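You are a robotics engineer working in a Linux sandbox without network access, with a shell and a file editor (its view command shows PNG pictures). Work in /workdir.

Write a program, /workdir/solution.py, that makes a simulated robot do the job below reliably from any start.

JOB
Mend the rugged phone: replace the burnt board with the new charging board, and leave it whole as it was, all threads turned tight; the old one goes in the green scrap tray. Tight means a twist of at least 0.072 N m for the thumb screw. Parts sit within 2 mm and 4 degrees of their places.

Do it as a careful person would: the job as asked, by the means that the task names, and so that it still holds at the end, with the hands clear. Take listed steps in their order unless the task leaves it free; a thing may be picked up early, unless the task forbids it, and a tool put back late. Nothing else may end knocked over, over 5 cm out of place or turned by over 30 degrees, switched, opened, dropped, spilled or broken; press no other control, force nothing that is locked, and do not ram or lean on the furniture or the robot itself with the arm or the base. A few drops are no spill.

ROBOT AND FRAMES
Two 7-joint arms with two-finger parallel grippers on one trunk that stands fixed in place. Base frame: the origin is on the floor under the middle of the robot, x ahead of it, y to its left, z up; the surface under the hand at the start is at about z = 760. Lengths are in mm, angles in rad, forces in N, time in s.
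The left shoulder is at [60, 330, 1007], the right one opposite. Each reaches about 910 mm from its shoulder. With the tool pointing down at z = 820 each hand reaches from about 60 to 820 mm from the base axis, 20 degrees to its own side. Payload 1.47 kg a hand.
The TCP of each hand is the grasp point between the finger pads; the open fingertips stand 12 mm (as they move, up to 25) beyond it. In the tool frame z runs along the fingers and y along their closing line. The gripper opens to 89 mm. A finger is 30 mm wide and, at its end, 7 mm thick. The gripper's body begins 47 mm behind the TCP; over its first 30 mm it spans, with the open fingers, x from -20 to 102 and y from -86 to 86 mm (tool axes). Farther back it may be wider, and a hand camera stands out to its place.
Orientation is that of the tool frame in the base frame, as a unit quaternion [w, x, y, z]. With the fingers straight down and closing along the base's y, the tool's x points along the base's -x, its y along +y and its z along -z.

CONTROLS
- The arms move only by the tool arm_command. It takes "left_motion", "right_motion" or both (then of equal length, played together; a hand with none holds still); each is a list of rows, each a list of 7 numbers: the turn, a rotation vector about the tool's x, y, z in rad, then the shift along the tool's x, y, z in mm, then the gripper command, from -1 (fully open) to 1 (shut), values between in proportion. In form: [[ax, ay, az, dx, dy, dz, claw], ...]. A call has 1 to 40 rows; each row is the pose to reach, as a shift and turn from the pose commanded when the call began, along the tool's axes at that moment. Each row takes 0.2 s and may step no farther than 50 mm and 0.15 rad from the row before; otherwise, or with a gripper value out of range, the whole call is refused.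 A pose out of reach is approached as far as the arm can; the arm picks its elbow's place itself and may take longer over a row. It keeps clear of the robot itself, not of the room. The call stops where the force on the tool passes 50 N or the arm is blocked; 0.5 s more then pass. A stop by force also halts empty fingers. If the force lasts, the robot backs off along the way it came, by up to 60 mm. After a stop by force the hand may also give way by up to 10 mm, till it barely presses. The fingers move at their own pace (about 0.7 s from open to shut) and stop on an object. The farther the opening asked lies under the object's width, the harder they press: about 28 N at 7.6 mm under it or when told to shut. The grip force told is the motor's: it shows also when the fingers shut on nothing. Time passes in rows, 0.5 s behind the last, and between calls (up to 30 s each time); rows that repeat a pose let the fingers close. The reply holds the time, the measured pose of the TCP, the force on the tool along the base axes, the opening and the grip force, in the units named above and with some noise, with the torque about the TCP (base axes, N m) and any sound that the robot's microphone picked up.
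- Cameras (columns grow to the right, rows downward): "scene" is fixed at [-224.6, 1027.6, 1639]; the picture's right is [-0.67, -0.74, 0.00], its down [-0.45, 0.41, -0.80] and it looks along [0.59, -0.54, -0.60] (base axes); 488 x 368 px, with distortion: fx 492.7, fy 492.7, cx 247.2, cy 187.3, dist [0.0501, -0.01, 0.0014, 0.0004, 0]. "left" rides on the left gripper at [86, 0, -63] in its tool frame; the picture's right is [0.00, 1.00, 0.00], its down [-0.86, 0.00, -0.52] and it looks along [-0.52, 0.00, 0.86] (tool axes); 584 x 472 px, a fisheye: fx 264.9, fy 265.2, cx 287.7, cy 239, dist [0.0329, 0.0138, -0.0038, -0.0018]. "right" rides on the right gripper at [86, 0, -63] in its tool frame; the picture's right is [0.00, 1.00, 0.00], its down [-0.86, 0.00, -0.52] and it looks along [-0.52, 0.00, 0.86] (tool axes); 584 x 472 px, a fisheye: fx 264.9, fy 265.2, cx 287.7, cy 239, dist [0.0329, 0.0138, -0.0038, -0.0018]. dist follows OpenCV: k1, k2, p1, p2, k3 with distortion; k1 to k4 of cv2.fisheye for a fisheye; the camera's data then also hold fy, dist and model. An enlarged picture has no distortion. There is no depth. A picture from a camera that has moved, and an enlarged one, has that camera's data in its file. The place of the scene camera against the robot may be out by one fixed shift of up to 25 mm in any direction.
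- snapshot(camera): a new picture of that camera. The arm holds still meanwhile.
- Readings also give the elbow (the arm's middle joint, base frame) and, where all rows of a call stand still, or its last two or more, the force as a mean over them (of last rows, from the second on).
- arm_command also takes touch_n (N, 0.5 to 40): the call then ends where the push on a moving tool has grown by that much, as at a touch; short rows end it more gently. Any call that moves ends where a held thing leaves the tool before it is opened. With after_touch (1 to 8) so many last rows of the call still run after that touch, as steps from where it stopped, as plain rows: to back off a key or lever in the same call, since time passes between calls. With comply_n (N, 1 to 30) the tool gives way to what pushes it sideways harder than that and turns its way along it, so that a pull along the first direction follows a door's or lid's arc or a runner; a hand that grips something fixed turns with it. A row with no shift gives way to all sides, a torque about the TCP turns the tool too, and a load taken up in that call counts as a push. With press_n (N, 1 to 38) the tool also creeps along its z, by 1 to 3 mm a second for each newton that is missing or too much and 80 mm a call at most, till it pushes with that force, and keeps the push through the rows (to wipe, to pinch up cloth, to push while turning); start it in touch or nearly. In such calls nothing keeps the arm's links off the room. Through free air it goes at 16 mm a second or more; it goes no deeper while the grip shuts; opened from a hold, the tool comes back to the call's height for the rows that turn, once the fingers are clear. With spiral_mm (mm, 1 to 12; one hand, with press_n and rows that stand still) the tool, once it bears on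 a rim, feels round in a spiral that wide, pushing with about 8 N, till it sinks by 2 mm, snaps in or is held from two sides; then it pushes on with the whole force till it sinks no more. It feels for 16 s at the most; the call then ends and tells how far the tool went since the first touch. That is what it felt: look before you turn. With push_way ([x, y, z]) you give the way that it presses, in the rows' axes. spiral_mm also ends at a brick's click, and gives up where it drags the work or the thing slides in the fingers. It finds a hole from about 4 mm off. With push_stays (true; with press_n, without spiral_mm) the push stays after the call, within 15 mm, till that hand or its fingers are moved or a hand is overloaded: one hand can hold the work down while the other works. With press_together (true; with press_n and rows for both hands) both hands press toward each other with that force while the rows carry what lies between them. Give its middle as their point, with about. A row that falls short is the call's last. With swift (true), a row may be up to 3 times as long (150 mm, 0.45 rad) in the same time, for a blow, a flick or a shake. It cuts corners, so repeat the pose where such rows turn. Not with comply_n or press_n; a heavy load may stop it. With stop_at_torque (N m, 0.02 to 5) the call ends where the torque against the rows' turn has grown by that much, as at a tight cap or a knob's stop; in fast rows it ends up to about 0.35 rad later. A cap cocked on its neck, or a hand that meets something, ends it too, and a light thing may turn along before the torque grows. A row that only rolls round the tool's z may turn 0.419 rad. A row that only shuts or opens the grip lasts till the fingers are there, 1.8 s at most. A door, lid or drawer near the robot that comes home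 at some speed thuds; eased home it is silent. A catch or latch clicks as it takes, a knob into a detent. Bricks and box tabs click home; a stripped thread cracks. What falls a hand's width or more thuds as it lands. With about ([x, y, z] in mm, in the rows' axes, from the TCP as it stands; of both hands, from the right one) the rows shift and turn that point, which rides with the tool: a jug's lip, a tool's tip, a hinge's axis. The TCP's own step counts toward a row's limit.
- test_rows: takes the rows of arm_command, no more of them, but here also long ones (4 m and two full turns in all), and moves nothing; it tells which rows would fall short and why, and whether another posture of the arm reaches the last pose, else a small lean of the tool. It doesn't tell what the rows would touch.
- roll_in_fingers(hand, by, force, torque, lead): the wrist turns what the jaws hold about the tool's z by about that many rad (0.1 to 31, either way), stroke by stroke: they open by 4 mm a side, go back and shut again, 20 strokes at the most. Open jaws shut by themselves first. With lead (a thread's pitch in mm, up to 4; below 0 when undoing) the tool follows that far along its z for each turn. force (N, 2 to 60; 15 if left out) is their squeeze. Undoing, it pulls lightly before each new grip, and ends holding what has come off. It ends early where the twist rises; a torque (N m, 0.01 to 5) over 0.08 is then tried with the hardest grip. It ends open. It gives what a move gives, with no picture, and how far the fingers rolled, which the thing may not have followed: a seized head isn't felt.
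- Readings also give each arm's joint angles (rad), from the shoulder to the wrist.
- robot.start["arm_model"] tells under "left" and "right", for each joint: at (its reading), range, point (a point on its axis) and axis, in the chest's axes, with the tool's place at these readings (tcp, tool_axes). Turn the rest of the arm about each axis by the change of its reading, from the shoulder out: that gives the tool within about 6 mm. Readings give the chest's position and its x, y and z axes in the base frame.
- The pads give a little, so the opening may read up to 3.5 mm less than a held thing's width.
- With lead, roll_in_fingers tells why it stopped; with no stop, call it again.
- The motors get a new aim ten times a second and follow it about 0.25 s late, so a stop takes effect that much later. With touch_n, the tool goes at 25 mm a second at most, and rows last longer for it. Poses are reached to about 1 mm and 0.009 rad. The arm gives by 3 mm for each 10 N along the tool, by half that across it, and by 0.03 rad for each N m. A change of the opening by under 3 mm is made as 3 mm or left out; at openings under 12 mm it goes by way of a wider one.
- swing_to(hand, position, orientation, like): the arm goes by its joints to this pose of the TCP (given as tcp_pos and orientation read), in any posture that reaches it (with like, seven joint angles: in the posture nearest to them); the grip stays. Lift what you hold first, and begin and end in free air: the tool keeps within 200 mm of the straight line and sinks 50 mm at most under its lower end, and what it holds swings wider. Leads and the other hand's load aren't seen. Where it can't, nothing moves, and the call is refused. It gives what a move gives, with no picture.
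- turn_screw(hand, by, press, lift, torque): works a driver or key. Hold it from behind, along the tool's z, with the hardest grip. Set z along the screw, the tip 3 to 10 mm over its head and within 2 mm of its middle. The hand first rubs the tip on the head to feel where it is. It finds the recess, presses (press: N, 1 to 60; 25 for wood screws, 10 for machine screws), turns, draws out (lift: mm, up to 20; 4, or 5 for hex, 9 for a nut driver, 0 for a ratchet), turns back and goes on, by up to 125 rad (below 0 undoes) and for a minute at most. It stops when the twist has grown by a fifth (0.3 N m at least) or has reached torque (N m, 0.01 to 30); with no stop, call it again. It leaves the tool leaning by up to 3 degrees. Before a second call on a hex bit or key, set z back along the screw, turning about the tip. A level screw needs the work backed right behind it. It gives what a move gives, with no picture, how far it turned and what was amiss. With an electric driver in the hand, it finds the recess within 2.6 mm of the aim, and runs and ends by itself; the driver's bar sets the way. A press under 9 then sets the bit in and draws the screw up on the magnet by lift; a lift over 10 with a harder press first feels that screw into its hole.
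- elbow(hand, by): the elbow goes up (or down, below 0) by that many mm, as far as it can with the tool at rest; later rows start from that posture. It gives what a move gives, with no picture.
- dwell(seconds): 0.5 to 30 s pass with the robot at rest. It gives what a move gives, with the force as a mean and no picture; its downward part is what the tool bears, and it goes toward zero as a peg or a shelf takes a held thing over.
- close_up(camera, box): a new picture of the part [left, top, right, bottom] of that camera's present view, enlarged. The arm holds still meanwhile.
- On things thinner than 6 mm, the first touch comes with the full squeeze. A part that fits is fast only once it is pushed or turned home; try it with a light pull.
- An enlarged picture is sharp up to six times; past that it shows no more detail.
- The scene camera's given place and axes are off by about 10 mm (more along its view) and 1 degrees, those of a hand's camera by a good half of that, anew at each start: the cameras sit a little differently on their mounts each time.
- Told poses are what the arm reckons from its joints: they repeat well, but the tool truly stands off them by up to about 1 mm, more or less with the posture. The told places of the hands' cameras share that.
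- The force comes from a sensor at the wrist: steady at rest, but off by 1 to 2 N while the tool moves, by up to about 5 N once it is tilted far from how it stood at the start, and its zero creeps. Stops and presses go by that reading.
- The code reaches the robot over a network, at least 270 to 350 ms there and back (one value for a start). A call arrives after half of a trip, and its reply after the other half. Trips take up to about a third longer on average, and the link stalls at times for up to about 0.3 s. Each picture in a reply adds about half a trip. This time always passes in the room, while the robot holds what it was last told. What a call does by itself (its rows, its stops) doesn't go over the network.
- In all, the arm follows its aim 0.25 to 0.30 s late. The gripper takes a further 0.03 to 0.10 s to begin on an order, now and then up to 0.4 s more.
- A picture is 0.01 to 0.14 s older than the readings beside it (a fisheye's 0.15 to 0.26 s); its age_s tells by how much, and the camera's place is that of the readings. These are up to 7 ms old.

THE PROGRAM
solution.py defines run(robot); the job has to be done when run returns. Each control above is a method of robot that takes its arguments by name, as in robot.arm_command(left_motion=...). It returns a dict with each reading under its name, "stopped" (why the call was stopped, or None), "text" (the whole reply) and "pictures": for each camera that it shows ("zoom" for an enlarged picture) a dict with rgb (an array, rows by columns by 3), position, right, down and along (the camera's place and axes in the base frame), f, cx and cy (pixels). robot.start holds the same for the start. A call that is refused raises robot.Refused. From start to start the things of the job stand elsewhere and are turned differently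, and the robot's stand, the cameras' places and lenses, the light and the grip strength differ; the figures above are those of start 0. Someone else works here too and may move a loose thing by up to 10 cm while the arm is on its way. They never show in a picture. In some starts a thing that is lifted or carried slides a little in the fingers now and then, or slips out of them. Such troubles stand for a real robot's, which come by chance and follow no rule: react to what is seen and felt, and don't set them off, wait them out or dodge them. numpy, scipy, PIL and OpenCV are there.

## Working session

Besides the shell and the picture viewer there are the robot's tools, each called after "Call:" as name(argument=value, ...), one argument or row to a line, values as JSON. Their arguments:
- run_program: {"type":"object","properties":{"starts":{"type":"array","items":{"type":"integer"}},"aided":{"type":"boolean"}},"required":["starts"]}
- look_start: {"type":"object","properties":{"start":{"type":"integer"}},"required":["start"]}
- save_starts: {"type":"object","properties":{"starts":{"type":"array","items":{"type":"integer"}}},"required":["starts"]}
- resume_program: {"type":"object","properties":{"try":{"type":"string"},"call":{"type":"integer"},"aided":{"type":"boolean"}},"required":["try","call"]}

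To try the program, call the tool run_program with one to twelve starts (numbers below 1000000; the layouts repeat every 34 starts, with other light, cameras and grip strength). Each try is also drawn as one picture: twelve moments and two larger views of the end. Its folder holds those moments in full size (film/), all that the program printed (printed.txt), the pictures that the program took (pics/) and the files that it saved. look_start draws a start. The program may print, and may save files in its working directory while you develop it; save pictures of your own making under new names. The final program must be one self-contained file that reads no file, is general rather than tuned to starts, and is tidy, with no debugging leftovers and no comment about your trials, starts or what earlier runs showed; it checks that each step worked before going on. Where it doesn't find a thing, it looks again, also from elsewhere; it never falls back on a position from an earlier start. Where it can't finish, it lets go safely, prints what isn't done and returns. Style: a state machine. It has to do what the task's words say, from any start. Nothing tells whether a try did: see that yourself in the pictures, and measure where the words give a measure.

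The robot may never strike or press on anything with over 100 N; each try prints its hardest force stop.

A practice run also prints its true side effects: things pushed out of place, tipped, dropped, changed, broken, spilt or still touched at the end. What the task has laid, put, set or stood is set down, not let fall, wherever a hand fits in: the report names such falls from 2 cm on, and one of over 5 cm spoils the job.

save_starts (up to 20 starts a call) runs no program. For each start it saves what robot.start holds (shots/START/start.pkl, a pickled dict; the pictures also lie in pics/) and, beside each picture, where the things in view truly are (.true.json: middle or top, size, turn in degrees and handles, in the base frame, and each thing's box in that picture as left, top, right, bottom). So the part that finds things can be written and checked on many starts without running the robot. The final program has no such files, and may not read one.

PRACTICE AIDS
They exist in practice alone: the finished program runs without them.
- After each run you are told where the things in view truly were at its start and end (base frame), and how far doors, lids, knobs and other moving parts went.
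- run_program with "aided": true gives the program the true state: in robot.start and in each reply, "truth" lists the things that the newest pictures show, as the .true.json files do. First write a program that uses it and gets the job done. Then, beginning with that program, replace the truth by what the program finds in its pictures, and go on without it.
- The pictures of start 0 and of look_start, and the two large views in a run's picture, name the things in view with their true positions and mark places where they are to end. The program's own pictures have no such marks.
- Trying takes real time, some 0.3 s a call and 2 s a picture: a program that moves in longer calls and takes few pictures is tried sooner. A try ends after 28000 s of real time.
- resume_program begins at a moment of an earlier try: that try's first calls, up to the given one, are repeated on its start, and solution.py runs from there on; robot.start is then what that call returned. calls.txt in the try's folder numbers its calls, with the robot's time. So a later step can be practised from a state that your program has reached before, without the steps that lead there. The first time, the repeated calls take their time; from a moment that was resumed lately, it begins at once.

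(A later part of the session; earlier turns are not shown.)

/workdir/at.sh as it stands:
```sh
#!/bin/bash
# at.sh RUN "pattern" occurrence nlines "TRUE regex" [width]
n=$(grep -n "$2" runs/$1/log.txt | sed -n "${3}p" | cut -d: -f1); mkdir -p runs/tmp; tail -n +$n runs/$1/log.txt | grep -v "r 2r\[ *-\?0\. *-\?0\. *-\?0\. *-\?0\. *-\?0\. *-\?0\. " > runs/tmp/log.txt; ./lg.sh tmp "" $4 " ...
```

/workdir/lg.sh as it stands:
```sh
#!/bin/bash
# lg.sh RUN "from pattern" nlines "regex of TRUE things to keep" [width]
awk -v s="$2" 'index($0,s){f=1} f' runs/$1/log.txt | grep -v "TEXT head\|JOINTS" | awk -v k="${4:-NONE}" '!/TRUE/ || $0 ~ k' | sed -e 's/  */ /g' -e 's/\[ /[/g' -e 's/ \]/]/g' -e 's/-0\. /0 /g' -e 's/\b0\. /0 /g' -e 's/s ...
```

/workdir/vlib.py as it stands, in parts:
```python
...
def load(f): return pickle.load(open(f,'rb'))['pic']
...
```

Call:
run_program(
  starts=[107,108,109,110,111,112,113,114,115,116,117,118],
  aided=true,
)

```text
start 107: the program ran to its end; ended at 887 s after 412 calls; force stops 0; side effects: none; picture: runs/029_start107/film.png
truly, at the start (base frame, mm): phone holder middle [561.0, -99.0, 769.0], turned -81.0 degrees; rugged phone middle [561.0, -99.0, 783.0], turned -81.0 degrees; charging board middle [715.0, 235.0, 774.0], turned -85.0 degrees; back shell middle [561.0, -99.0, 794.0], turned -81.0 degrees; thumb screw middle [549.0, -23.0, 797.0], turned -81.0 degrees; thumb screw middle [572.0, -176.0, 797.0], turned -81.0 degrees; green scrap tray top [559.0, 157.0, 764.0], turned -106.0 degrees; scrap tray middle [559.0, 157.0, 772.0], turned -106.0 degrees; red cloth middle [659.0, -418.0, 786.0], its own corners [[668.0, -339.0, 762.0], [680.0, -423.0, 775.0], [609.0, -487.0, 760.0], [589.0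, -521.0, 812.0]], 22% lying open; screw dish middle [765.0, -275.0, 767.0], turned -90.0 degrees; spare part tray middle [712.0, 200.0, 767.0], turned -85.0 degrees
truly, at the end (base frame, mm): phone holder middle [561.0, -99.0, 769.0], turned -81.0 degrees; rugged phone middle [560.0, -99.0, 783.0], turned -81.0 degrees; charging board middle [569.0, -154.0, 784.0], turned -81.0 degrees; back shell middle [561.0, -99.0, 794.0], turned -81.0 degrees; thumb screw middle [549.0, -23.0, 797.0], turned 141.0 degrees; thumb screw middle [572.0, -175.0, 797.0], turned -174.0 degrees; burnt board middle [554.0, 157.0, 767.0], turned -180.0 degrees; green scrap tray top [559.0, 157.0, 764.0], turned -106.0 degrees; red cloth middle [659.0, -418.0, 786.0], its own corners [[667.0, -341.0, 762.0], [680.0, -423.0, 775.0], [609.0, -487.0, 760.0], [588.0, -521.0, 812.0]], 22% lying open; scrap tray middle [559.0, 157.0, 772.0], turned -106.0 degrees
truly, parts that move: charger switch turns from -12 (shut) to 12 (open) degrees: -12 at the start, -12 to -12 on the way, -12 at the end; warming plate switch turns from -12 (shut) to 12 (open) degrees: -12 at the start, -12 to -12 on the way, -12 at the end; battery clip turns from 0 (shut) to 100 (open) degrees: -0 at the start, -0 to -0 on the way, -0 at the end; temperature dial turns from 0 (shut) to 120 (open) degrees: 0 at the start, 0 to 0 on the way, 0 at the end; tweezer leg turns from 0 (shut) to 3 (open) degrees: -0 at the start, -0 to -0 on the way, -0 at the end; wallet flap turns from 178 (shut) to 0 (open) degrees: 0 at the start, 0 to 0 on the way, 0 at the end
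While fetching the new board: the fingers met something beside the new board
While fitting the speaker: the fingers missed the speaker
While fitting the speaker: the fingers missed the speaker
While fitting the speaker: the fingers missed the speaker
While fitting the speaker: the fingers missed the speaker
While fitting the speaker: the fingers missed the speaker
The phone is mended.

start 108: the program ran to its end; ended at 836 s after 377 calls; force stops 0; side effects: none; picture: runs/029_start108/film.png
truly, at the start (base frame, mm): phone holder middle [560.0, -133.0, 769.0], turned -94.0 degrees; rugged phone middle [560.0, -133.0, 783.0], turned -94.0 degrees; charging board middle [727.0, 110.0, 774.0], turned -87.0 degrees; back shell middle [560.0, -133.0, 794.0], turned -94.0 degrees; thumb screw middle [565.0, -56.0, 797.0], turned -94.0 degrees; thumb screw middle [555.0, -210.0, 797.0], turned -94.0 degrees; green scrap tray top [557.0, 141.0, 764.0], turned -109.0 degrees; scrap tray middle [557.0, 141.0, 772.0], turned -109.0 degrees; red cloth middle [609.0, -468.0, 786.0], its own corners [[618.0, -389.0, 762.0], [630.0, -473.0, 775.0], [559.0, -537.0, 760.0], [539.0, -571.0, 812.0]], 22% lying open; screw dish middle [715.0, -325.0, 767.0], turned -90.0 degrees; rugged phone leaflet middle [620.0, 478.0, 893.0], turned -99.0 degrees; spare part tray middle [723.0, 75.0, 767.0], turned -87.0 degrees
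truly, at the end (base frame, mm): phone holder middle [560.0, -134.0, 769.0], turned -94.0 degrees; rugged phone middle [559.0, -134.0, 783.0], turned -94.0 degrees; charging board middle [556.0, -189.0, 784.0], turned -94.0 degrees; back shell middle [559.0, -134.0, 794.0], turned -94.0 degrees; thumb screw middle [565.0, -57.0, 797.0], turned 114.0 degrees; thumb screw middle [554.0, -211.0, 797.0], turned -173.0 degrees; burnt board middle [553.0, 140.0, 767.0], turned -180.0 degrees; green scrap tray top [557.0, 141.0, 764.0], turned -109.0 degrees; rugged phone leaflet middle [620.0, 478.0, 893.0], turned -99.0 degrees; red cloth middle [609.0, -468.0, 786.0], its own corners [[617.0, -391.0, 762.0], [630.0, -473.0, 775.0], [559.0, -537.0, 760.0], [538.0, -570.0, 813.0]], 22% lying open; scrap tray middle [557.0, 141.0, 772.0], turned -109.0 degrees
truly, parts that move: charger switch turns from -12 (shut) to 12 (open) degrees: -12 at the start, -12 to -12 on the way, -12 at the end; warming plate switch turns from -12 (shut) to 12 (open) degrees: -12 at the start, -12 to -12 on the way, -12 at the end; temperature dial turns from 0 (shut) to 120 (open) degrees: 0 at the start, 0 to 0 on the way, 0 at the end; battery clip turns from 0 (shut) to 100 (open) degrees: -0 at the start, -0 to -0 on the way, -0 at the end; wallet flap turns from 178 (shut) to 0 (open) degrees: 0 at the start, 0 to 0 on the way, 0 at the end; tweezer leg turns from 0 (shut) to 3 (open) degrees: -0 at the start, -0 to -0 on the way, -0 at the end
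The phone is mended.

start 109: the program ran to its end; ended at 99 s after 47 calls; force stops 0; side effects: none; picture: runs/029_start109/film.png
truly, at the start (base frame, mm): phone holder middle [674.0, -201.0, 769.0], turned -104.0 degrees; rugged phone middle [674.0, -201.0, 783.0], turned -104.0 degrees; charging board middle [855.0, 142.0, 774.0], turned -83.0 degrees; back shell middle [674.0, -201.0, 794.0], turned -104.0 degrees; thumb screw middle [693.0, -127.0, 797.0], turned -104.0 degrees; thumb screw middle [654.0, -276.0, 797.0], turned -104.0 degrees; green scrap tray top [699.0, 82.0, 764.0], turned -112.0 degrees
truly, at the end (base frame, mm): phone holder middle [674.0, -201.0, 769.0], turned -104.0 degrees; rugged phone middle [674.0, -201.0, 783.0], turned -104.0 degrees; charging board middle [855.0, 143.0, 774.0], turned -83.0 degrees; back shell middle [674.0, -201.0, 794.0], turned -104.0 degrees; thumb screw middle [693.0, -127.0, 797.0], turned -104.0 degrees; thumb screw middle [654.0, -276.0, 797.0], turned -104.0 degrees; green scrap tray top [699.0, 82.0, 764.0], turned -112.0 degrees
truly, parts that move: charger switch turns from -12 (shut) to 12 (open) degrees: -12 at the start, -12 to -12 on the way, -12 at the end; warming plate switch turns from -12 (shut) to 12 (open) degrees: -12 at the start, -12 to -12 on the way, -12 at the end; temperature dial turns from 0 (shut) to 120 (open) degrees: 0 at the start, 0 to 0 on the way, 0 at the end; tweezer leg turns from 0 (shut) to 3 (open) degrees: -0 at the start, -0 to -0 on the way, -0 at the end
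While fetching the new board: there is no bare place for the new board
While fetching the new board: there is no bare place for the new board
While fetching the new board: there is no bare place for the new board
While fetching the new board: there is no bare place for the new board
While fetching the new board: there is no bare place for the new board
While fetching the new board: there is no bare place for the new board
While fetching the new board: there is no bare place for the new board
While fetching the new board: there is no bare place for the new board
While fetching the new board: there is no bare place for the new board
While fetching the new board: there is no bare place for the new board
While withdrawing: there is no bare place for the new board
Not done: fetching the new board; taking out the thumb screws; taking off the back shell; taking out the battery; taking out the speaker; putting the burnt board in the scrap tray; fitting the new board; fitting the speaker; fitting the battery; fitting the back shell; starting the thumb screws; tightening the thumb screws

start 110: the program ran to its end; ended at 826 s after 373 calls; force stops 0; side effects: none; picture: runs/029_start110/film.png
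truly, at the start (base frame, mm): phone holder middle [616.0, -262.0, 769.0], turned -89.0 degrees; rugged phone middle [616.0, -262.0, 783.0], turned -89.0 degrees; charging board middle [735.0, 133.0, 774.0], turned -75.0 degrees; back shell middle [616.0, -262.0, 794.0], turned -89.0 degrees; thumb screw middle [614.0, -186.0, 797.0], turned -89.0 degrees; thumb screw middle [618.0, -339.0, 797.0], turned -89.0 degrees; green scrap tray top [551.0, 108.0, 764.0], turned -88.0 degrees; red cloth middle [659.0, -468.0, 786.0], its own corners [[668.0, -389.0, 762.0], [680.0, -472.0, 775.0], [609.0, -537.0, 760.0], [589.0, -571.0, 812.0]], 22% lying open; scrap tray middle [551.0, 108.0, 772.0], turned -88.0 degrees; screw dish middle [765.0, -325.0, 767.0], turned -90.0 degrees
truly, at the end (base frame, mm): phone holder middle [616.0, -263.0, 769.0], turned -89.0 degrees; rugged phone middle [616.0, -262.0, 783.0], turned -89.0 degrees; charging board middle [617.0, -318.0, 784.0], turned -89.0 degrees; back shell middle [616.0, -262.0, 794.0], turned -88.0 degrees; thumb screw middle [614.0, -185.0, 797.0], turned 147.0 degrees; thumb screw middle [618.0, -339.0, 797.0], turned -167.0 degrees; burnt board middle [545.0, 108.0, 767.0], turned -160.0 degrees; green scrap tray top [551.0, 108.0, 764.0], turned -88.0 degrees; rugged phone leaflet middle [683.0, 457.0, 893.0], turned -105.0 degrees; red cloth middle [659.0, -468.0, 785.0], its own corners [[671.0, -387.0, 762.0], [680.0, -473.0, 774.0], [609.0, -537.0, 760.0], [585.0, -569.0, 814.0]], 23% lying open
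truly, parts that move: charger switch turns from -12 (shut) to 12 (open) degrees: -12 at the start, -12 to -12 on the way, -12 at the end; warming plate switch turns from -12 (shut) to 12 (open) degrees: -12 at the start, -12 to -12 on the way, -12 at the end; temperature dial turns from 0 (shut) to 120 (open) degrees: 0 at the start, 0 to 0 on the way, 0 at the end; battery clip turns from 0 (shut) to 100 (open) degrees: -0 at the start, -0 to -0 on the way, -0 at the end; wallet flap turns from 178 (shut) to 0 (open) degrees: 0 at the start, 0 to 0 on the way, 0 at the end; tweezer leg turns from 0 (shut) to 3 (open) degrees: -0 at the start, -0 to -0 on the way, -0 at the end
While taking off the back shell: the back shell slipped out of the fingers
The phone is mended.

start 111: the program ran to its end; ended at 794 s after 362 calls; force stops 0; side effects: none; picture: runs/029_start111/film.png
truly, at the start (base frame, mm): phone holder middle [521.0, -103.0, 769.0], turned -69.0 degrees; rugged phone middle [521.0, -103.0, 783.0], turned -69.0 degrees; charging board middle [731.0, 262.0, 774.0], turned -93.0 degrees; back shell middle [521.0, -103.0, 794.0], turned -69.0 degrees; thumb screw middle [494.0, -31.0, 797.0], turned -69.0 degrees; thumb screw middle [548.0, -175.0, 797.0], turned -69.0 degrees; green scrap tray top [566.0, 217.0, 764.0], turned 86.0 degrees; scrap tray middle [566.0, 217.0, 772.0], turned 86.0 degrees
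truly, at the end (base frame, mm): phone holder middle [521.0, -103.0, 769.0], turned -69.0 degrees; rugged phone middle [521.0, -104.0, 783.0], turned -69.0 degrees; charging board middle [541.0, -156.0, 784.0], turned -69.0 degrees; back shell middle [521.0, -104.0, 794.0], turned -69.0 degrees; thumb screw middle [494.0, -31.0, 797.0], turned -172.0 degrees; thumb screw middle [548.0, -176.0, 797.0], turned -144.0 degrees; burnt board middle [565.0, 215.0, 767.0], turned -170.0 degrees; green scrap tray top [566.0, 217.0, 764.0], turned 86.0 degrees; red cloth middle [609.0, -368.0, 786.0], its own corners [[618.0, -289.0, 762.0], [630.0, -373.0, 775.0], [559.0, -437.0, 760.0], [539.0, -471.0, 812.0]], 22% lying open; rugged phone leaflet middle [620.0, 568.0, 893.0], turned -77.0 degrees; scrap tray middle [566.0, 217.0, 772.0], turned 86.0 degrees
truly, parts that move: charger switch turns from -12 (shut) to 12 (open) degrees: -12 at the start, -12 to -12 on the way, -12 at the end; battery clip turns from 0 (shut) to 100 (open) degrees: -0 at the start, -0 to -0 on the way, -0 at the end; warming plate switch turns from -12 (shut) to 12 (open) degrees: -12 at the start, -12 to -12 on the way, -12 at the end; temperature dial turns from 0 (shut) to 120 (open) degrees: 0 at the start, 0 to 0 on the way, 0 at the end; tweezer leg turns from 0 (shut) to 3 (open) degrees: -0 at the start, -0 to -0 on the way, -0 at the end; wallet flap turns from 178 (shut) to 0 (open) degrees: 0 at the start, 0 to 0 on the way, 0 at the end
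The phone is mended.

start 112: the program ran to its end; ended at 846 s after 379 calls; force stops 0; side effects: none; picture: runs/029_start112/film.png
truly, at the start (base frame, mm): phone holder middle [609.0, -161.0, 769.0], turned -124.0 degrees; rugged phone middle [609.0, -161.0, 783.0], turned -124.0 degrees; charging board middle [739.0, 104.0, 774.0], turned -93.0 degrees; back shell middle [609.0, -161.0, 794.0], turned -124.0 degrees; thumb screw middle [652.0, -97.0, 797.0], turned -124.0 degrees; thumb screw middle [566.0, -225.0, 797.0], turned -124.0 degrees; green scrap tray top [543.0, 42.0, 764.0], turned -90.0 degrees; scrap tray middle [543.0, 42.0, 772.0], turned -90.0 degrees
truly, at the end (base frame, mm): phone holder middle [609.0, -162.0, 769.0], turned -124.0 degrees; rugged phone middle [608.0, -162.0, 783.0], turned -124.0 degrees; charging board middle [578.0, -209.0, 784.0], turned -124.0 degrees; back shell middle [608.0, -162.0, 794.0], turned -124.0 degrees; thumb screw middle [651.0, -98.0, 797.0], turned 70.0 degrees; thumb screw middle [566.0, -226.0, 797.0], turned 105.0 degrees; green scrap tray top [543.0, 42.0, 764.0], turned -90.0 degrees; rugged phone leaflet middle [696.0, 422.0, 893.0], turned -98.0 degrees; red cloth middle [659.0, -518.0, 786.0], its own corners [[668.0, -439.0, 762.0], [680.0, -523.0, 775.0], [609.0, -587.0, 760.0], [589.0, -621.0, 812.0]], 22% lying open
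truly, parts that move: charger switch turns from -12 (shut) to 12 (open) degrees: -12 at the start, -12 to -12 on the way, -12 at the end; temperature dial turns from 0 (shut) to 120 (open) degrees: 0 at the start, 0 to 0 on the way, 0 at the end; warming plate switch turns from -12 (shut) to 12 (open) degrees: -12 at the start, -12 to -12 on the way, -12 at the end; battery clip turns from 0 (shut) to 100 (open) degrees: -0 at the start, -0 to -0 on the way, -0 at the end; wallet flap turns from 178 (shut) to 0 (open) degrees: 0 at the start, 0 to 0 on the way, 0 at the end; tweezer leg turns from 0 (shut) to 3 (open) degrees: -0 at the start, -0 to -0 on the way, -0 at the end
The phone is mended.

start 113: the program ran to its end; ended at 843 s after 370 calls; force stops 0; side effects: none; picture: runs/029_start113/film.png
truly, at the start (base frame, mm): phone holder middle [702.0, -93.0, 769.0], turned -52.0 degrees; rugged phone middle [702.0, -93.0, 783.0], turned -52.0 degrees; charging board middle [871.0, 185.0, 774.0], turned -89.0 degrees; back shell middle [702.0, -93.0, 794.0], turned -52.0 degrees; thumb screw middle [654.0, -32.0, 797.0], turned -52.0 degrees; thumb screw middle [749.0, -153.0, 797.0], turned -52.0 degrees; green scrap tray top [680.0, 139.0, 764.0], turned -89.0 degrees; scrap tray middle [680.0, 139.0, 772.0], turned -89.0 degrees
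truly, at the end (base frame, mm): phone holder middle [702.0, -93.0, 769.0], turned -52.0 degrees; rugged phone middle [701.0, -93.0, 783.0], turned -52.0 degrees; charging board middle [736.0, -137.0, 784.0], turned -52.0 degrees; back shell middle [702.0, -94.0, 794.0], turned -52.0 degrees; thumb screw middle [654.0, -33.0, 797.0], turned -148.0 degrees; thumb screw middle [749.0, -153.0, 797.0], turned -73.0 degrees; burnt board middle [675.0, 139.0, 767.0], turned 20.0 degrees; green scrap tray top [680.0, 139.0, 764.0], turned -89.0 degrees
truly, parts that move: charger switch turns from -12 (shut) to 12 (open) degrees: -12 at the start, -12 to -12 on the way, -12 at the end; warming plate switch turns from -12 (shut) to 12 (open) degrees: -12 at the start, -12 to -12 on the way, -12 at the end; temperature dial turns from 0 (shut) to 120 (open) degrees: 0 at the start, 0 to 0 on the way, 0 at the end; wallet flap turns from 178 (shut) to 0 (open) degrees: 0 at the start, 0 to 0 on the way, 0 at the end; tweezer leg turns from 0 (shut) to 3 (open) degrees: -0 at the start, -0 to -0 on the way, -0 at the end; battery clip turns from 0 (shut) to 100 (open) degrees: -0 at the start, -0 to -0 on the way, -0 at the end
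The phone is mended.

start 114: the program ran to its end; ended at 929 s after 543 calls; force stops 0; side effects: none; picture: runs/029_start114/film.png
truly, at the start (base frame, mm): phone holder middle [633.0, -202.0, 769.0], turned -75.0 degrees; rugged phone middle [633.0, -202.0, 783.0], turned -75.0 degrees; charging board middle [789.0, 140.0, 774.0], turned -93.0 degrees; back shell middle [633.0, -202.0, 794.0], turned -75.0 degrees; thumb screw middle [613.0, -127.0, 797.0], turned -75.0 degrees; thumb screw middle [654.0, -276.0, 797.0], turned -75.0 degrees; green scrap tray top [631.0, 68.0, 764.0], turned 164.0 degrees; scrap tray middle [631.0, 68.0, 772.0], turned 164.0 degrees; spare part tray middle [781.0, 105.0, 767.0], turned -93.0 degrees
truly, at the end (base frame, mm): phone holder middle [633.0, -202.0, 769.0], turned -75.0 degrees; rugged phone middle [634.0, -202.0, 783.0], turned -75.0 degrees; charging board middle [648.0, -256.0, 784.0], turned -75.0 degrees; back shell middle [634.0, -202.0, 794.0], turned -75.0 degrees; thumb screw middle [521.0, -513.0, 767.0], turned 108.0 degrees; thumb screw middle [574.0, -463.0, 768.0], turned 108.0 degrees; burnt board middle [605.0, 52.0, 767.0], turned -120.0 degrees; green scrap tray top [631.0, 68.0, 764.0], turned 164.0 degrees
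truly, parts that move: charger switch turns from -12 (shut) to 12 (open) degrees: -12 at the start, -12 to -12 on the way, -12 at the end; warming plate switch turns from -12 (shut) to 12 (open) degrees: -12 at the start, -12 to -12 on the way, -12 at the end; temperature dial turns from 0 (shut) to 120 (open) degrees: 0 at the start, 0 to 0 on the way, 0 at the end; battery clip turns from 0 (shut) to 100 (open) degrees: -0 at the start, -0 to -0 on the way, -0 at the end; tweezer leg turns from 0 (shut) to 3 (open) degrees: -0 at the start, -0 to -0 on the way, -0 at the end; wallet flap turns from 178 (shut) to 0 (open) degrees: 0 at the start, 0 to 0 on the way, 0 at the end; plus contact pin slides from 0 (shut) to 1 (open) mm: -0 at the start, -0 to -0 on the way, -0 at the end
While taking out the battery: the battery slipped out of the fingers
While fitting the battery: the fingers met something beside the battery
While fitting the battery: the fingers met something beside the battery
While fitting the battery: the fingers met something beside the battery
While fitting the battery: the fingers met something beside the battery
While fitting the battery: the fingers met something beside the battery
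While fitting the battery: the fingers met something beside the battery
While starting the thumb screws: the fingers missed the upper thumb screw
While starting the thumb screws: the fingers missed the upper thumb screw
While starting the thumb screws: the fingers missed the upper thumb screw
While starting the thumb screws: the fingers missed the upper thumb screw
While starting the thumb screws: the fingers missed the upper thumb screw
While starting the thumb screws: the fingers missed the upper thumb screw
While starting the thumb screws: the fingers missed the upper thumb screw
While starting the thumb screws: the fingers missed the upper thumb screw
While starting the thumb screws: the fingers missed the upper thumb screw
While starting the thumb screws: the fingers missed the upper thumb screw
Not done: starting the thumb screws; tightening the thumb screws

start 115: the program ran to its end; ended at 835 s after 373 calls; force stops 0; side effects: none; picture: runs/029_start115/film.png
truly, at the start (base frame, mm): phone holder middle [600.0, -155.0, 769.0], turned -68.0 degrees; rugged phone middle [600.0, -155.0, 783.0], turned -68.0 degrees; charging board middle [784.0, 130.0, 774.0], turned -91.0 degrees; back shell middle [600.0, -155.0, 794.0], turned -68.0 degrees; thumb screw middle [571.0, -84.0, 797.0], turned -68.0 degrees; thumb screw middle [630.0, -226.0, 797.0], turned -68.0 degrees; green scrap tray top [564.0, 81.0, 764.0], turned -72.0 degrees; scrap tray middle [564.0, 81.0, 772.0], turned -72.0 degrees; screw dish middle [765.0, -375.0, 767.0], turned -90.0 degrees; red cloth middle [659.0, -518.0, 786.0], its own corners [[668.0, -439.0, 762.0], [680.0, -523.0, 775.0], [609.0, -587.0, 760.0], [589.0, -621.0, 812.0]], 22% lying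 open; spare part tray middle [777.0, 95.0, 767.0], turned -91.0 degrees; temperature dial middle [863.0, -478.0, 790.0], turned to 0.0 degrees (shut 0.0, open 120.0); rugged phone leaflet middle [666.0, 427.0, 893.0], turned -84.0 degrees
truly, at the end (base frame, mm): phone holder middle [600.0, -155.0, 769.0], turned -68.0 degrees; rugged phone middle [600.0, -155.0, 783.0], turned -68.0 degrees; charging board middle [621.0, -207.0, 784.0], turned -68.0 degrees; back shell middle [599.0, -156.0, 794.0], turned -68.0 degrees; thumb screw middle [570.0, -84.0, 797.0], turned -168.0 degrees; thumb screw middle [629.0, -227.0, 797.0], turned -158.0 degrees; burnt board middle [555.0, 77.0, 767.0], turned -150.0 degrees; green scrap tray top [564.0, 81.0, 764.0], turned -72.0 degrees; rugged phone leaflet middle [666.0, 427.0, 893.0], turned -84.0 degrees; red cloth middle [659.0, -518.0, 786.0], its own corners [[667.0, -440.0, 762.0], [680.0, -523.0, 775.0], [609.0, -587.0, 760.0], [589.0, -621.0, 812.0]], 22% lying open
truly, parts that move: temperature dial turns from 0 (shut) to 120 (open) degrees: 0 at the start, 0 to 0 on the way, 0 at the end; charger switch turns from -12 (shut) to 12 (open) degrees: -12 at the start, -12 to -12 on the way, -12 at the end; warming plate switch turns from -12 (shut) to 12 (open) degrees: -12 at the start, -12 to -12 on the way, -12 at the end; battery clip turns from 0 (shut) to 100 (open) degrees: -0 at the start, -0 to -0 on the way, -0 at the end; wallet flap turns from 178 (shut) to 0 (open) degrees: 0 at the start, 0 to 0 on the way, 0 at the end; tweezer leg turns from 0 (shut) to 3 (open) degrees: -0 at the start, -0 to -0 on the way, -0 at the end
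While calibrating the hand cameras: it found no way there; nothing moved
The phone is mended.

start 116: the program ran to its end; ended at 807 s after 363 calls; force stops 0; side effects: none; picture: runs/029_start116/film.png
truly, at the start (base frame, mm): phone holder middle [611.0, -159.0, 769.0], turned -88.0 degrees; rugged phone middle [611.0, -159.0, 783.0], turned -88.0 degrees; charging board middle [768.0, 119.0, 774.0], turned -87.0 degrees; back shell middle [611.0, -159.0, 794.0], turned -88.0 degrees; thumb screw middle [608.0, -82.0, 797.0], turned -88.0 degrees; thumb screw middle [615.0, -236.0, 797.0], turned -88.0 degrees; green scrap tray top [606.0, 134.0, 764.0], turned -95.0 degrees; red cloth middle [659.0, -468.0, 786.0], its own corners [[668.0, -389.0, 762.0], [680.0, -473.0, 775.0], [609.0, -537.0, 760.0], [589.0, -571.0, 812.0]], 22% lying open; screw dish middle [765.0, -325.0, 767.0], turned -90.0 degrees; scrap tray middle [606.0, 134.0, 772.0], turned -95.0 degrees
truly, at the end (base frame, mm): phone holder middle [611.0, -159.0, 769.0], turned -88.0 degrees; rugged phone middle [611.0, -159.0, 783.0], turned -87.0 degrees; charging board middle [614.0, -215.0, 784.0], turned -88.0 degrees; back shell middle [611.0, -159.0, 794.0], turned -87.0 degrees; thumb screw middle [608.0, -82.0, 797.0], turned 135.0 degrees; thumb screw middle [615.0, -236.0, 797.0], turned 163.0 degrees; burnt board middle [608.0, 135.0, 767.0], turned -160.0 degrees; green scrap tray top [606.0, 134.0, 764.0], turned -95.0 degrees; rugged phone leaflet middle [656.0, 446.0, 893.0], turned -92.0 degrees; red cloth middle [659.0, -468.0, 786.0], its own corners [[668.0, -389.0, 762.0], [680.0, -473.0, 775.0], [609.0, -537.0, 760.0], [589.0,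 -571.0, 812.0]], 22% lying open
truly, parts that move: charger switch turns from -12 (shut) to 12 (open) degrees: -12 at the start, -12 to -12 on the way, -12 at the end; warming plate switch turns from -12 (shut) to 12 (open) degrees: -12 at the start, -12 to -12 on the way, -12 at the end; temperature dial turns from 0 (shut) to 120 (open) degrees: 0 at the start, 0 to 0 on the way, 0 at the end; battery clip turns from 0 (shut) to 100 (open) degrees: -0 at the start, -0 to -0 on the way, -0 at the end; wallet flap turns from 178 (shut) to 0 (open) degrees: 0 at the start, 0 to 0 on the way, 0 at the end; tweezer leg turns from 0 (shut) to 3 (open) degrees: -0 at the start, -0 to -0 on the way, -0 at the end
The phone is mended.

start 117: the program ran to its end; ended at 1036 s after 453 calls; force stops 0; side effects: none; picture: runs/029_start117/film.png
truly, at the start (base frame, mm): phone holder middle [717.0, -121.0, 769.0], turned -84.0 degrees; rugged phone middle [717.0, -121.0, 783.0], turned -84.0 degrees; charging board middle [879.0, 201.0, 774.0], turned -87.0 degrees; back shell middle [717.0, -121.0, 794.0], turned -84.0 degrees; thumb screw middle [710.0, -45.0, 797.0], turned -84.0 degrees; thumb screw middle [725.0, -198.0, 797.0], turned -84.0 degrees; green scrap tray top [645.0, 151.0, 764.0], turned -77.0 degrees; scrap tray middle [645.0, 151.0, 772.0], turned -77.0 degrees
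truly, at the end (base frame, mm): phone holder middle [718.0, -122.0, 769.0], turned -84.0 degrees; rugged phone middle [717.0, -122.0, 783.0], turned -84.0 degrees; charging board middle [723.0, -178.0, 784.0], turned -84.0 degrees; back shell middle [717.0, -122.0, 794.0], turned -84.0 degrees; thumb screw middle [710.0, -45.0, 797.0], turned -151.0 degrees; thumb screw middle [725.0, -199.0, 797.0], turned 179.0 degrees; burnt board middle [640.0, 149.0, 767.0], turned -150.0 degrees; green scrap tray top [645.0, 151.0, 764.0], turned -77.0 degrees
truly, parts that move: charger switch turns from -12 (shut) to 12 (open) degrees: -12 at the start, -12 to -12 on the way, -12 at the end; temperature dial turns from 0 (shut) to 120 (open) degrees: 0 at the start, 0 to 0 on the way, 0 at the end; warming plate switch turns from -12 (shut) to 12 (open) degrees: -12 at the start, -12 to -12 on the way, -12 at the end; wallet flap turns from 178 (shut) to 0 (open) degrees: 0 at the start, 0 to 0 on the way, 0 at the end; tweezer leg turns from 0 (shut) to 3 (open) degrees: -0 at the start, -0 to -0 on the way, -0 at the end; battery clip turns from 0 (shut) to 100 (open) degrees: -0 at the start, -0 to -0 on the way, -0 at the end
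While fitting the new board: the new board does not go in
While fitting the new board: the new board does not go in
While fitting the new board: there is no level footing for the new board
The phone is mended.

start 118: the program ran to its end; ended at 874 s after 382 calls; force stops 0; side effects: none; picture: runs/029_start118/film.png
truly, at the start (base frame, mm): phone holder middle [659.0, -143.0, 769.0], turned -47.0 degrees; rugged phone middle [659.0, -143.0, 783.0], turned -47.0 degrees; charging board middle [803.0, 119.0, 774.0], turned -71.0 degrees; back shell middle [659.0, -143.0, 794.0], turned -47.0 degrees; thumb screw middle [606.0, -87.0, 797.0], turned -47.0 degrees; thumb screw middle [711.0, -199.0, 797.0], turned -47.0 degrees; green scrap tray top [618.0, 60.0, 764.0], turned 21.0 degrees; scrap tray middle [618.0, 60.0, 772.0], turned 21.0 degrees
truly, at the end (base frame, mm): phone holder middle [659.0, -143.0, 769.0], turned -47.0 degrees; rugged phone middle [659.0, -144.0, 783.0], turned -47.0 degrees; charging board middle [697.0, -184.0, 784.0], turned -47.0 degrees; back shell middle [659.0, -144.0, 794.0], turned -47.0 degrees; thumb screw middle [606.0, -88.0, 797.0], turned -135.0 degrees; thumb screw middle [711.0, -200.0, 797.0], turned -120.0 degrees; burnt board middle [613.0, 59.0, 767.0], turned 90.0 degrees; green scrap tray top [618.0, 60.0, 764.0], turned 21.0 degrees; rugged phone leaflet middle [695.0, 449.0, 893.0], turned -101.0 degrees
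truly, parts that move: charger switch turns from -12 (shut) to 12 (open) degrees: -12 at the start, -12 to -12 on the way, -12 at the end; warming plate switch turns from -12 (shut) to 12 (open) degrees: -12 at the start, -12 to -12 on the way, -12 at the end; temperature dial turns from 0 (shut) to 120 (open) degrees: 0 at the start, 0 to 0 on the way, 0 at the end; battery clip turns from 0 (shut) to 100 (open) degrees: -0 at the start, -0 to -0 on the way, -0 at the end; wallet flap turns from 178 (shut) to 0 (open) degrees: 0 at the start, 0 to 0 on the way, 0 at the end; tweezer leg turns from 0 (shut) to 3 (open) degrees: -0 at the start, -0 to -0 on the way, -0 at the end
While taking out the battery: the battery slipped out of the fingers
The phone is mended.
```

```bash
cd /workdir
for r in 110 114 118; do n=$(grep -n "left the tool" runs/029_start$r/log.txt | head -1 | cut -d: -f1); tail -n +$((n-5)) runs/029_start$r/log.txt > runs/tmp/log.txt; ./lg.sh tmp "" 9 "battery|shell|screw" 170 | grep -v "fit\|close_up\|STATE"; echo; done; ./at.sh 029_start107 "STATE FETCH_BOARD" 1 22 "charging"
```

```text
 TRUE back shell [617, -262, 794] -88 0
 #128 t298 r 5r[0 0 0 0 -0.02 -12. 0.91] -> [616.3, -262.8, 834.6] F[0, 0.1, -0.6] w15.8/27 
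 TRUE back shell [616, -262, 806] -88 0
 #129 t301 r 17r[0 0 0.03 -436.93 -105.46 -47.32 0.91] -> [589.1, -393, 881.2] F[-0.7, -0.2, 0.3] w4.3/0 stopped in row 7 : the held thing left the tool; the commanded po
 TRUE back shell [594, -357, 794] -87 15
SETBACK Setback the back shell slipped out of the fingers
 #130 t302 r 2r[0 0 0 0.76 0.12 -52.18 0.32] -> [589.2, -392.3, 933.9] F[0.1, 0.2, 0.2] w30.2/0 
 #131 t304 r 2r[0 0 0 0 0 0 0.32] -> [589, -392.4, 933.6] F[-0.08, 0.13, 0.14] w30.2/0 

 #139 t313 r 4r[0 0 0 0 0 5. -0.44] T4 -> [633.7, -202.6, 807.8] F[0.6, 0.4, 0] w64/0 
 #140 t315 r 1r[0 0 0 0 0 0 0.05] -> [633.5, -202.7, 807.8] F[0.21, 0.21, 0.13] w54/28 
 TRUE thick battery [634, -204, 788] -74 0
 #141 t317 r 5r[0 0 0 -0.01 -0.01 -12. 0.05] -> [633.9, -202.3, 819.7] F[0.3, 0.1, -1] w54/28 
 TRUE thick battery [634, -204, 800] -74 0
 #142 t319 r 20r[0 0 0.27 -499.27 -192.38 -43.84 0.05] -> [616, -378.9, 864.7] F[0.4, 0.1, -0.1] w42/0 stopped in row 9 : the held thing left the tool; the commanded pose
 TRUE thick battery [612, -350, 764] -20 0
 TRUE thumb screw [521, -512, 767] 102 90
SETBACK Setback the battery slipped out of the fingers

 TRUE thick battery [661, -144, 788] -47 0
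 #141 t330 r 5r[0 0 0 0.01 0 -12. 0.05] -> [659.2, -142.1, 819.8] F[-0.3, 0.2, -0.3] w54/28 
 TRUE thick battery [660, -144, 800] -47 0
 #142 t332 r 21r[0 0 0.75 -337.63 -429.51 -44.94 0.05] -> [641.7, -256.7, 864.4] F[-0.2, 0.4, 0.2] w42/0 stopped in row 7 : the held thing left the tool; the commanded po
 TRUE thick battery [628, -224, 771] -56 13
SETBACK Setback the battery slipped out of the fingers
 #143 t334 r 2r[0 0 0 -0.1 0.19 -52.39 -0.44] -> [641.2, -257, 916.8] F[-0.2, 0.1, 0.4] w64/0 
 #144 t335 r 2r[0 0 0 0 0 0 -0.44] -> [641.6, -256.8, 917] F[-0.18, 0.1, 0.46] w64/0 

STATE FETCH_BOARD after call 30
 #31 t65 l 10r[0.12 0.3 -0.34 -24.15 -362.93 126.36 0.19] -> [711.7, 230.5, 851.2] F[0.4, 0.1, 0.2] w35.5/0 
 #32 t66 l 2r[0 0 0 0 0 0 0.19] -> [711.7, 230.3, 851.6] F[0.43, 0.08, 0.37] w35.5/0 
 #33 close_up [231, 235, 334, 338]
 fit [714.01 235.82 776.35] yaw -85.38 tilt 1.74 1.00
 fit [714.01 235.82 776.35] yaw -85.38 tilt 1.74 1.00
 fit [714.19 235.76 777.] yaw -85.48 tilt 0.00 0.95
 #34 t68 l 1r[0.04 0 -0.07 -7.36 -4.9 14.31 0.19] -> [712.4, 235.5, 836.1] F[0.6, -0.1, 0.4] w35.5/0 
 #35 t70 l 4r[0 0 0 -14.47 -0.02 27.6 0.19] T6 -> [712.3, 234.8, 827.5] F[0.7, 0.1, -0.2] w35.5/0 TOUCH3
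 #36 t71 l 3r[0 0 0 18.5 0.02 -35.47 0.19] -> [711.9, 235.6, 868.6] F[0.8, 0.2, 0.1] w35.5/0 
SETBACK Setback the fingers met something beside the new board
STATE FETCH_BOARD after call 36
 #37 t73 l 1r[0 0 0 -15.89 -0.4 10.8 0.3] -> [703.2, 235.2, 851.2] F[0.6, 0.3, 0.4] w30.8/0 
 #38 t74 l 2r[0 0 0 0 0 0 0.3] -> [703.2, 235.2, 851.2] F[0.56, 0.3, 0.42] w30.8/0 
 #39 close_up [231, 222, 335, 326]
 fit [713.89 235.76 776.05] yaw -85.38 tilt 1.61 1.00
 fit [714.1 235.73 777.] yaw -85.47 tilt 0.00 0.99
 #40 t76 l 1r[0 0 0 -7.59 0.17 14.13 0.3] -> [702.8, 234.5, 835.8] F[1, 0.6, 0.5] w30.8/0 
 #41 t78 l 4r[0 0 0 -14.37 -0.07 27.62 0.3] T6 -> [702.9, 235.1, 804.7] F[0.2, 0.4, 0.6] w30.8/0 
 #42 t80 l 4r[0 0 0 -2.31 0 4.43 0.3] T4 -> [702.8, 235.7, 799.4] F[0.7, 0.1, 0.3] w30.8/0 
 #43 t81 l 1r[0 0 0 0 0 0 0.73] -> [702.9, 235.6, 799.9] F[0.54, -0.04, 0.36] w24/27 
 TRUE charging board [715, 236, 774] -86 0
```

```bash
cd /workdir; ./at.sh 029_start107 "STATE SPEAKER_IN" 1 34 "speaker"; grep -B3 -A3 REFUSED runs/029_start115/log.txt | sed 's/  */ /g' | cut -c1-250
```

```text
STATE SPEAKER_IN after call 217
 #218 t447 r 15r[-0.47 -0.1 1.65 -29.56 114.54 12.96 -0.44] -> [685, -158.6, 837.9] F[0, -0.3, 0] w64/0 
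 #220 close_up [213, 175, 369, 332]
 fit [688.98 -158.04 768.22] yaw 179.72 tilt 11.56 0.99
 fit [689.3 -158.03 768.94] yaw 179.69 tilt 12.03 0.96
 #221 t450 r 1r[0 0 0 -2.63 -0.16 15.62 -0.44] -> [685.8, -158.3, 822.5] F[0, -0.2, 0.3] w64/0 
 #222 t453 r 4r[0 0 0 -6.5 -0.05 30.37 -0.44] T6 -> [685.3, -157.8, 790.9] F[0, -0.1, 0.3] w64/0 
 #223 t454 r 4r[0 0 0 -1.04 0 4.89 -0.44] T4 -> [685.3, -157.5, 786.4] F[-0.1, -0.3, 0.3] w64/0 
 #224 t456 r 1r[0 0 0 0 0 0 0.05] -> [686.9, -158.8, 790.2] F[-1, -1.44, 5.11] w42.4/1 
 TRUE speaker box [700, -155, 764] 178 12
 #225 t458 r 1r[0 0 0 0 0 0 -0.44] -> [686.5, -158.8, 790.4] F[-0.16, -0.23, 0.5] w64/0 
 #226 t459 r 3r[0 0 0 8.44 -0.04 -39.1 -0.44] -> [685.5, -158.7, 825.6] F[0, -0.3, -0.1] w64/0 
SETBACK Setback the fingers missed the speaker
STATE SPEAKER_IN after call 226
 #227 t460 r 1r[0 0 0 1.59 -0.79 -12.48 -0.44] -> [684.2, -157.6, 837.9] F[0.1, -0.5, 0.2] w64/0 
 #229 close_up [215, 173, 372, 330]
 fit [690.83 -154.89 768.25] yaw 178.06 tilt 11.45 0.98
 fit [691.32 -154.9 769.37] yaw 177.82 tilt 12.03 0.96
 #230 t463 r 1r[-0.01 0 0.03 -0.62 -3.02 15.73 -0.44] -> [687.1, -154.6, 823.3] F[0.1, -0.2, 0.3] w64/0 
 #231 t466 r 4r[0 0 0 -6.37 0 30.49 -0.44] T6 -> [687.1, -154.7, 791.6] F[0, -0.4, 0.3] w64/0 
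 #232 t467 r 4r[0 0 0 -1.04 0 4.89 -0.44] T4 -> [687.3, -154.7, 786.6] F[0.1, 0, 0.3] w64/0 
 #233 t468 r 1r[0 0 0 0 0 0 0.05] -> [688.4, -154.1, 791] F[-0.73, -0.24, 4.09] w42/0 
 #234 t470 r 1r[0 0 0 0 0 0 -0.44] -> [688.2, -154.3, 790.9] F[-0.1, -0.32, 0.23] w64/0 
 #235 t472 r 3r[0 0 0 8.36 0 -39.12 -0.44] -> [686.9, -154.3, 826.2] F[0.1, -0.4, -0.1] w64/0 
SETBACK Setback the fingers missed the speaker
STATE SPEAKER_IN after call 235
 #236 t473 r 1r[0 0 0 1.97 0.59 -12.22 -0.44] -> [686.8, -154.4, 838.9] F[0.2, -0.2, -0.1] w64/0 
 #238 close_up [215, 174, 371, 330]
 fit [690.73 -155.16 768.57] yaw 177.99 tilt 11.51 0.99
 fit [690.82 -151.97 768.5] yaw 178.01 tilt 11.34 0.90
 fit [691.07 -155.16 769.32] yaw 177.72 tilt 12.03 0.96
 #239 t476 r 1r[0 0 0 -3.22 0.4 15.9 -0.44] -> [687.2, -155.3, 823.6] F[-0.1, -0.1, 0.3] w64/0 
 #240 t478 r 4r[0 0 0 -6.46 -0.06 30.54 -0.44] T6 -> [686.6, -155.2, 791.7] F[0.1, -0.2, 0.4] w64/0 
 #241 t480 r 4r[0 0 0 -1.04 0 4.89 -0.44] T4 -> [687, -155.3, 787] F[-0.1, -0.2, 0.1] w64/0 
 mount [-2.1 3.03 8.86] [0.11 0.23 0.29] pose [ 599.38 -155.66 795. ] yaw -67.56 tilt 0.00 0.10
 #26 t53 r 15r[ 0. 0. 1.17 151.07 -319.63 -160.38 -1. ] -> [320.3, -400.3, 1039.5] F[-0.2, 0.1, -0.2] Mz 0.01 w88.8/0 j7 -1.22 
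 JOINTS [-2.379, 1.012, 2.51, 2.412, -0.527, 1.628, -1.218] [-82.1, -509.0, 1197.9]
 REFUSED swing_to it found no way there; nothing moved
SETBACK Refused it found no way there; nothing moved
Traceback (most recent call last):
 File "solution.py", line 1675, in traced
```

```bash
cd /workdir; grep -n "TRUE thumb screw \[5[0-9][0-9]\|STATE\|TRUE back shell\|TRUE thick" runs/029_start114/log.txt | awk -F: '$1>150 && $1<470' | sed 's/  */ /g;s/\.0//g' | tr '\n' ';' | cut -c1-2600; python3 - <<'E'
import json,glob
for f in glob.glob('shots/5/**/*.true.json',recursive=True):
    d=json.load(open(f))
    for t in (d['things'] if isinstance(d,dict) else d):
        if 'leaf' in t['name']: print({k:v for k,v in t.items() if k!='box'})
E
```

```text
156: TRUE back shell [633, -201, 794] -75 0;161: TRUE back shell [634, -202, 794] -75 0;175: TRUE thumb screw [589, -377, 825] 96 1;177: TRUE thumb screw [589, -378, 825] 96 1;181: TRUE thumb screw [590, -379, 776] 96 1;183: TRUE thumb screw [590, -378, 768] 96 1;185: TRUE thumb screw [590, -379, 768] 96 0;205: TRUE back shell [633, -202, 794] -75 0;213: TRUE back shell [634, -202, 794] -75 0;225: TRUE back shell [633, -202, 794] -75 0;233: TRUE back shell [634, -202, 794] -75 0;242: TRUE thumb screw [574, -462, 825] 108 0;244: TRUE thumb screw [573, -462, 825] 108 0;248: TRUE thumb screw [574, -463, 775] 108 0;250: TRUE thumb screw [574, -463, 768] 108 0;257:STATE SHELL_OFF after call 118;271: TRUE back shell [633, -202, 794] -75 0;274: TRUE back shell [633, -202, 806] -75 0;277: TRUE back shell [565, -594, 854] -90 0;279: TRUE back shell [565, -593, 854] -90 0;287: TRUE back shell [565, -594, 782] -90 0;289: TRUE back shell [566, -594, 773] -90 0;292:STATE BATTERY_OUT after call 133;298: TRUE thick battery [634, -204, 788] -75 0;306: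 TRUE thick battery [634, -204, 788] -74 0;308: TRUE thick battery [634, -204, 800] -74 0;311: TRUE thick battery [612, -350, 764] -20 0;312: TRUE thumb screw [521, -512, 767] 102 90;314:STATE BATTERY_OUT after call 142;316: TRUE thumb screw [521, -513, 767] 107 90;322:STATE SPEAKER_OUT after call 147;350:STATE SCRAP_BOARD after call 162;392:STATE BOARD_IN after call 184;442:STATE SPEAKER_IN after call 211;
```

View /workdir/runs/029_start114/film.png

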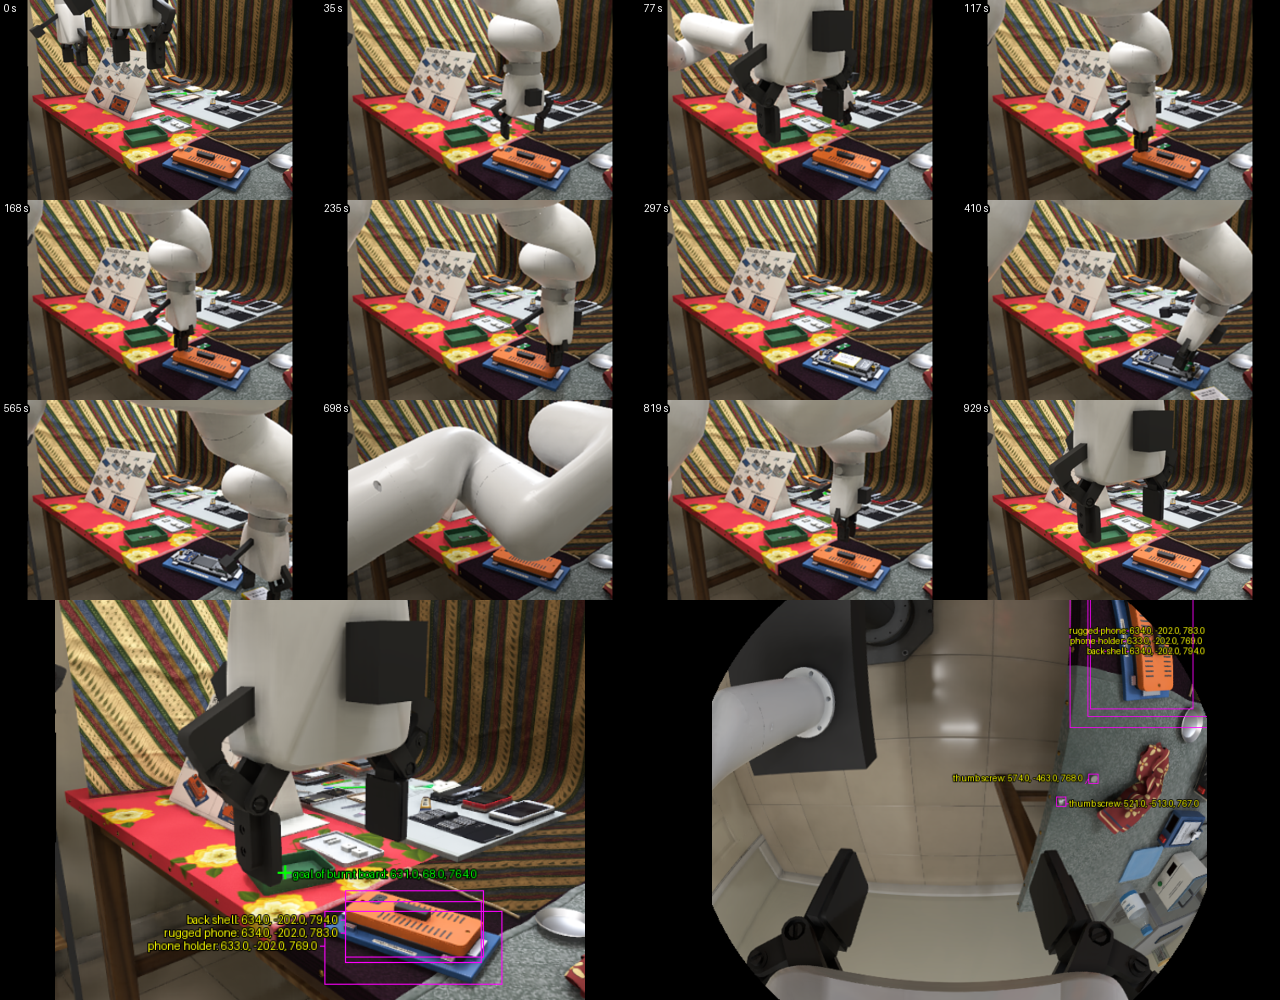

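```bash
cd /workdir; ./at.sh 029_start114 "STATE SCREWS_IN" 1 400 NONE 120 | grep -A1 "close_up" | grep -B1 discs | grep -v "^--" | paste - - | sed 's/close_up \[[^]]*\]//' | head -14; ./at.sh 029_start114 "STATE BATTERY_IN" 1 45 "battery" | grep -v "close_up\|fit" | head -28
```

```text
 #335 	 discs -0.00 [593.71 -381.26 776.]
 #336 	 discs 0.34 [621.39 -396.9 776.] 0.31 [576.39 -415.2 776.] 0.18 [625.29 -402.9 776.] 0.15 [577.29 -421.5 776.]
 #337 	 discs 0.33 [621.08 -396.54 776.]
 #338 	 discs 0.27 [576.39 -415.2 776.]
 #339 	 discs 0.32 [621.09 -396.68 776.]
 #340 	 discs 0.27 [576.32 -415.25 776.]
 #343 	 discs 0.67 [574.29 -462.37 776.] 0.43 [610.69 -308.97 776.] 0.33 [518.82 -284.7 776.] 0.33 [627.16 -305.5 776.]
 #344 	 discs 0.33 [611.06 -309.46 776.]
 #345 	 discs 0.26 [518.23 -284.46 776.]
 #346 	 discs 0.23 [628.05 -306.1 776.]
 #349 	 discs 0.76 [574.56 -462.63 776.] 0.53 [712.56 -416.63 776.] 0.51 [611.36 -309.3 776.] 0.46 [646.62 -209.63 776.]
 #350 	 discs 0.54 [712.08 -416.67 776.]
 #353 	 discs 0.38 [709.72 -410.18 776.]
 #354 	 discs 0.50 [703.98 -428.97 776.] 0.39 [709.68 -410.07 776.] 0.33 [708.48 -403.47 776.] 0.29 [715.38 -447.87 776.]
STATE BATTERY_IN after call 233
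 #234 t473 r 8r[0 0 -0.96 -80.11 -60.19 25.37 -0.44] -> [610.9, -349.8, 837] F[-0.2, 0.1, 0.6] w64/0 
 #237 t476 r 1r[0 0 0 0.4 0.15 16.01 -0.44] -> [609.6, -349.5, 821.4] F[-0.2, -0.1, 0.3] w64/0 
 #238 t478 r 4r[0 0 0 -0.12 0.04 31.05 -0.44] T6 -> [610.4, -349, 791.7] F[-1.5, -0.1, 3.4] w64.4/1 
 #239 t480 r 4r[0 0 0 0 0 5. -0.44] T4 -> [610.3, -349, 791.5] F[0.2, -1.2, 2.2] w64/0 TOUCH4
 #240 t482 r 3r[0 0 0 0 0.03 -40. -0.44] -> [609.4, -349.7, 830.7] F[-0.1, 0.1, 0.2] w64/0 
SETBACK Setback the fingers met something beside the battery
STATE BATTERY_IN after call 240
 #241 t483 r 1r[0 0 0 -0.16 0.02 -5.72 -0.44] -> [610, -349.9, 837] F[-0.2, 0.1, -0.1] w64/0 
 #244 t486 r 1r[0 0 0 -0.46 0.03 16.66 -0.44] -> [610.5, -349.4, 819.6] F[0.2, -0.1, 0.2] w64/0 
 #245 t488 r 4r[0 0 0 -0.05 -0.05 30.87 -0.44] T6 -> [611.1, -349.3, 791.5] F[-1.4, 0, 4.2] w64.4/1 
 #246 t489 r 4r[0 0 0 0 0 5. -0.44] T4 -> [611.2, -349.2, 791.5] F[-0.3, -1.1, 2.2] w64/0 TOUCH4
 #247 t491 r 3r[0 0 0 0 0.03 -40. -0.44] -> [610.9, -349.8, 830.2] F[0.2, 0, 0.4] w64/0 
 #248 t492 r 1r[0 0 0 -2.93 -0.07 16.06 1.] -> [613.1, -350.9, 814] F[0.4, -0.1, 0.3] w0/22 
 #249 t496 r 15r[0 0 0 -0.02 -0.01 28. 1.] T3 -> [613.6, -350.9, 792.6] F[-0.1, 0.1, 0.8] w0/21 TOUCH14
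 TRUE thick battery [613, -350, 764] -20 0
 #250 t499 r 9r[0 0 0 -16.29 14.78 -0.01 1.] {'press_n': 3, 'push_way': [-0.0007138537097296645, -0.0002142001712057162, 0.99
 TRUE thick battery [621, -350, 764] -16 0
 #251 t500 r 3r[0 0 0 0.04 0 -40. 1.] -> [633.1, -342.6, 832.1] F[-0.1, -0.6, 0] w0/22 
SETBACK Setback the fingers met something beside the battery
STATE BATTERY_IN after call 251
 #252 t502 r 1r[0 0 0 2.84 0.18 -3.86 -0.44] -> [631.2, -341.7, 835.6] F[0.2, -0.4, 0.2] w64/0 
 #255 t505 r 1r[0 0 -0.06 8.42 -11.55 15.79 -0.44] -> [619.3, -350, 820.1] F[0.3, -0.2, 0.1] w64/0 
 #256 t507 r 4r[0 0 0 0.03 0.08 30.95 -0.44] T6 -> [620.4, -348.8, 791.3] F[-0.9, -0.3, 4.3] w64.4/1 
 #257 t509 r 4r[0 0 0 0 0 5. -0.44] T4 -> [620.3, -348.7, 791.5] F[0.1, -1.1, 1.9] w64/0 TOUCH4
 #258 t510 r 3r[0 0 0 0 0.03 -40. -0.44] -> [619.7, -349.4, 830.4] F[0.3, -0.5, 0.5] w64/0 
SETBACK Setback the fingers met something beside the battery
STATE BATTERY_IN after call 258
```

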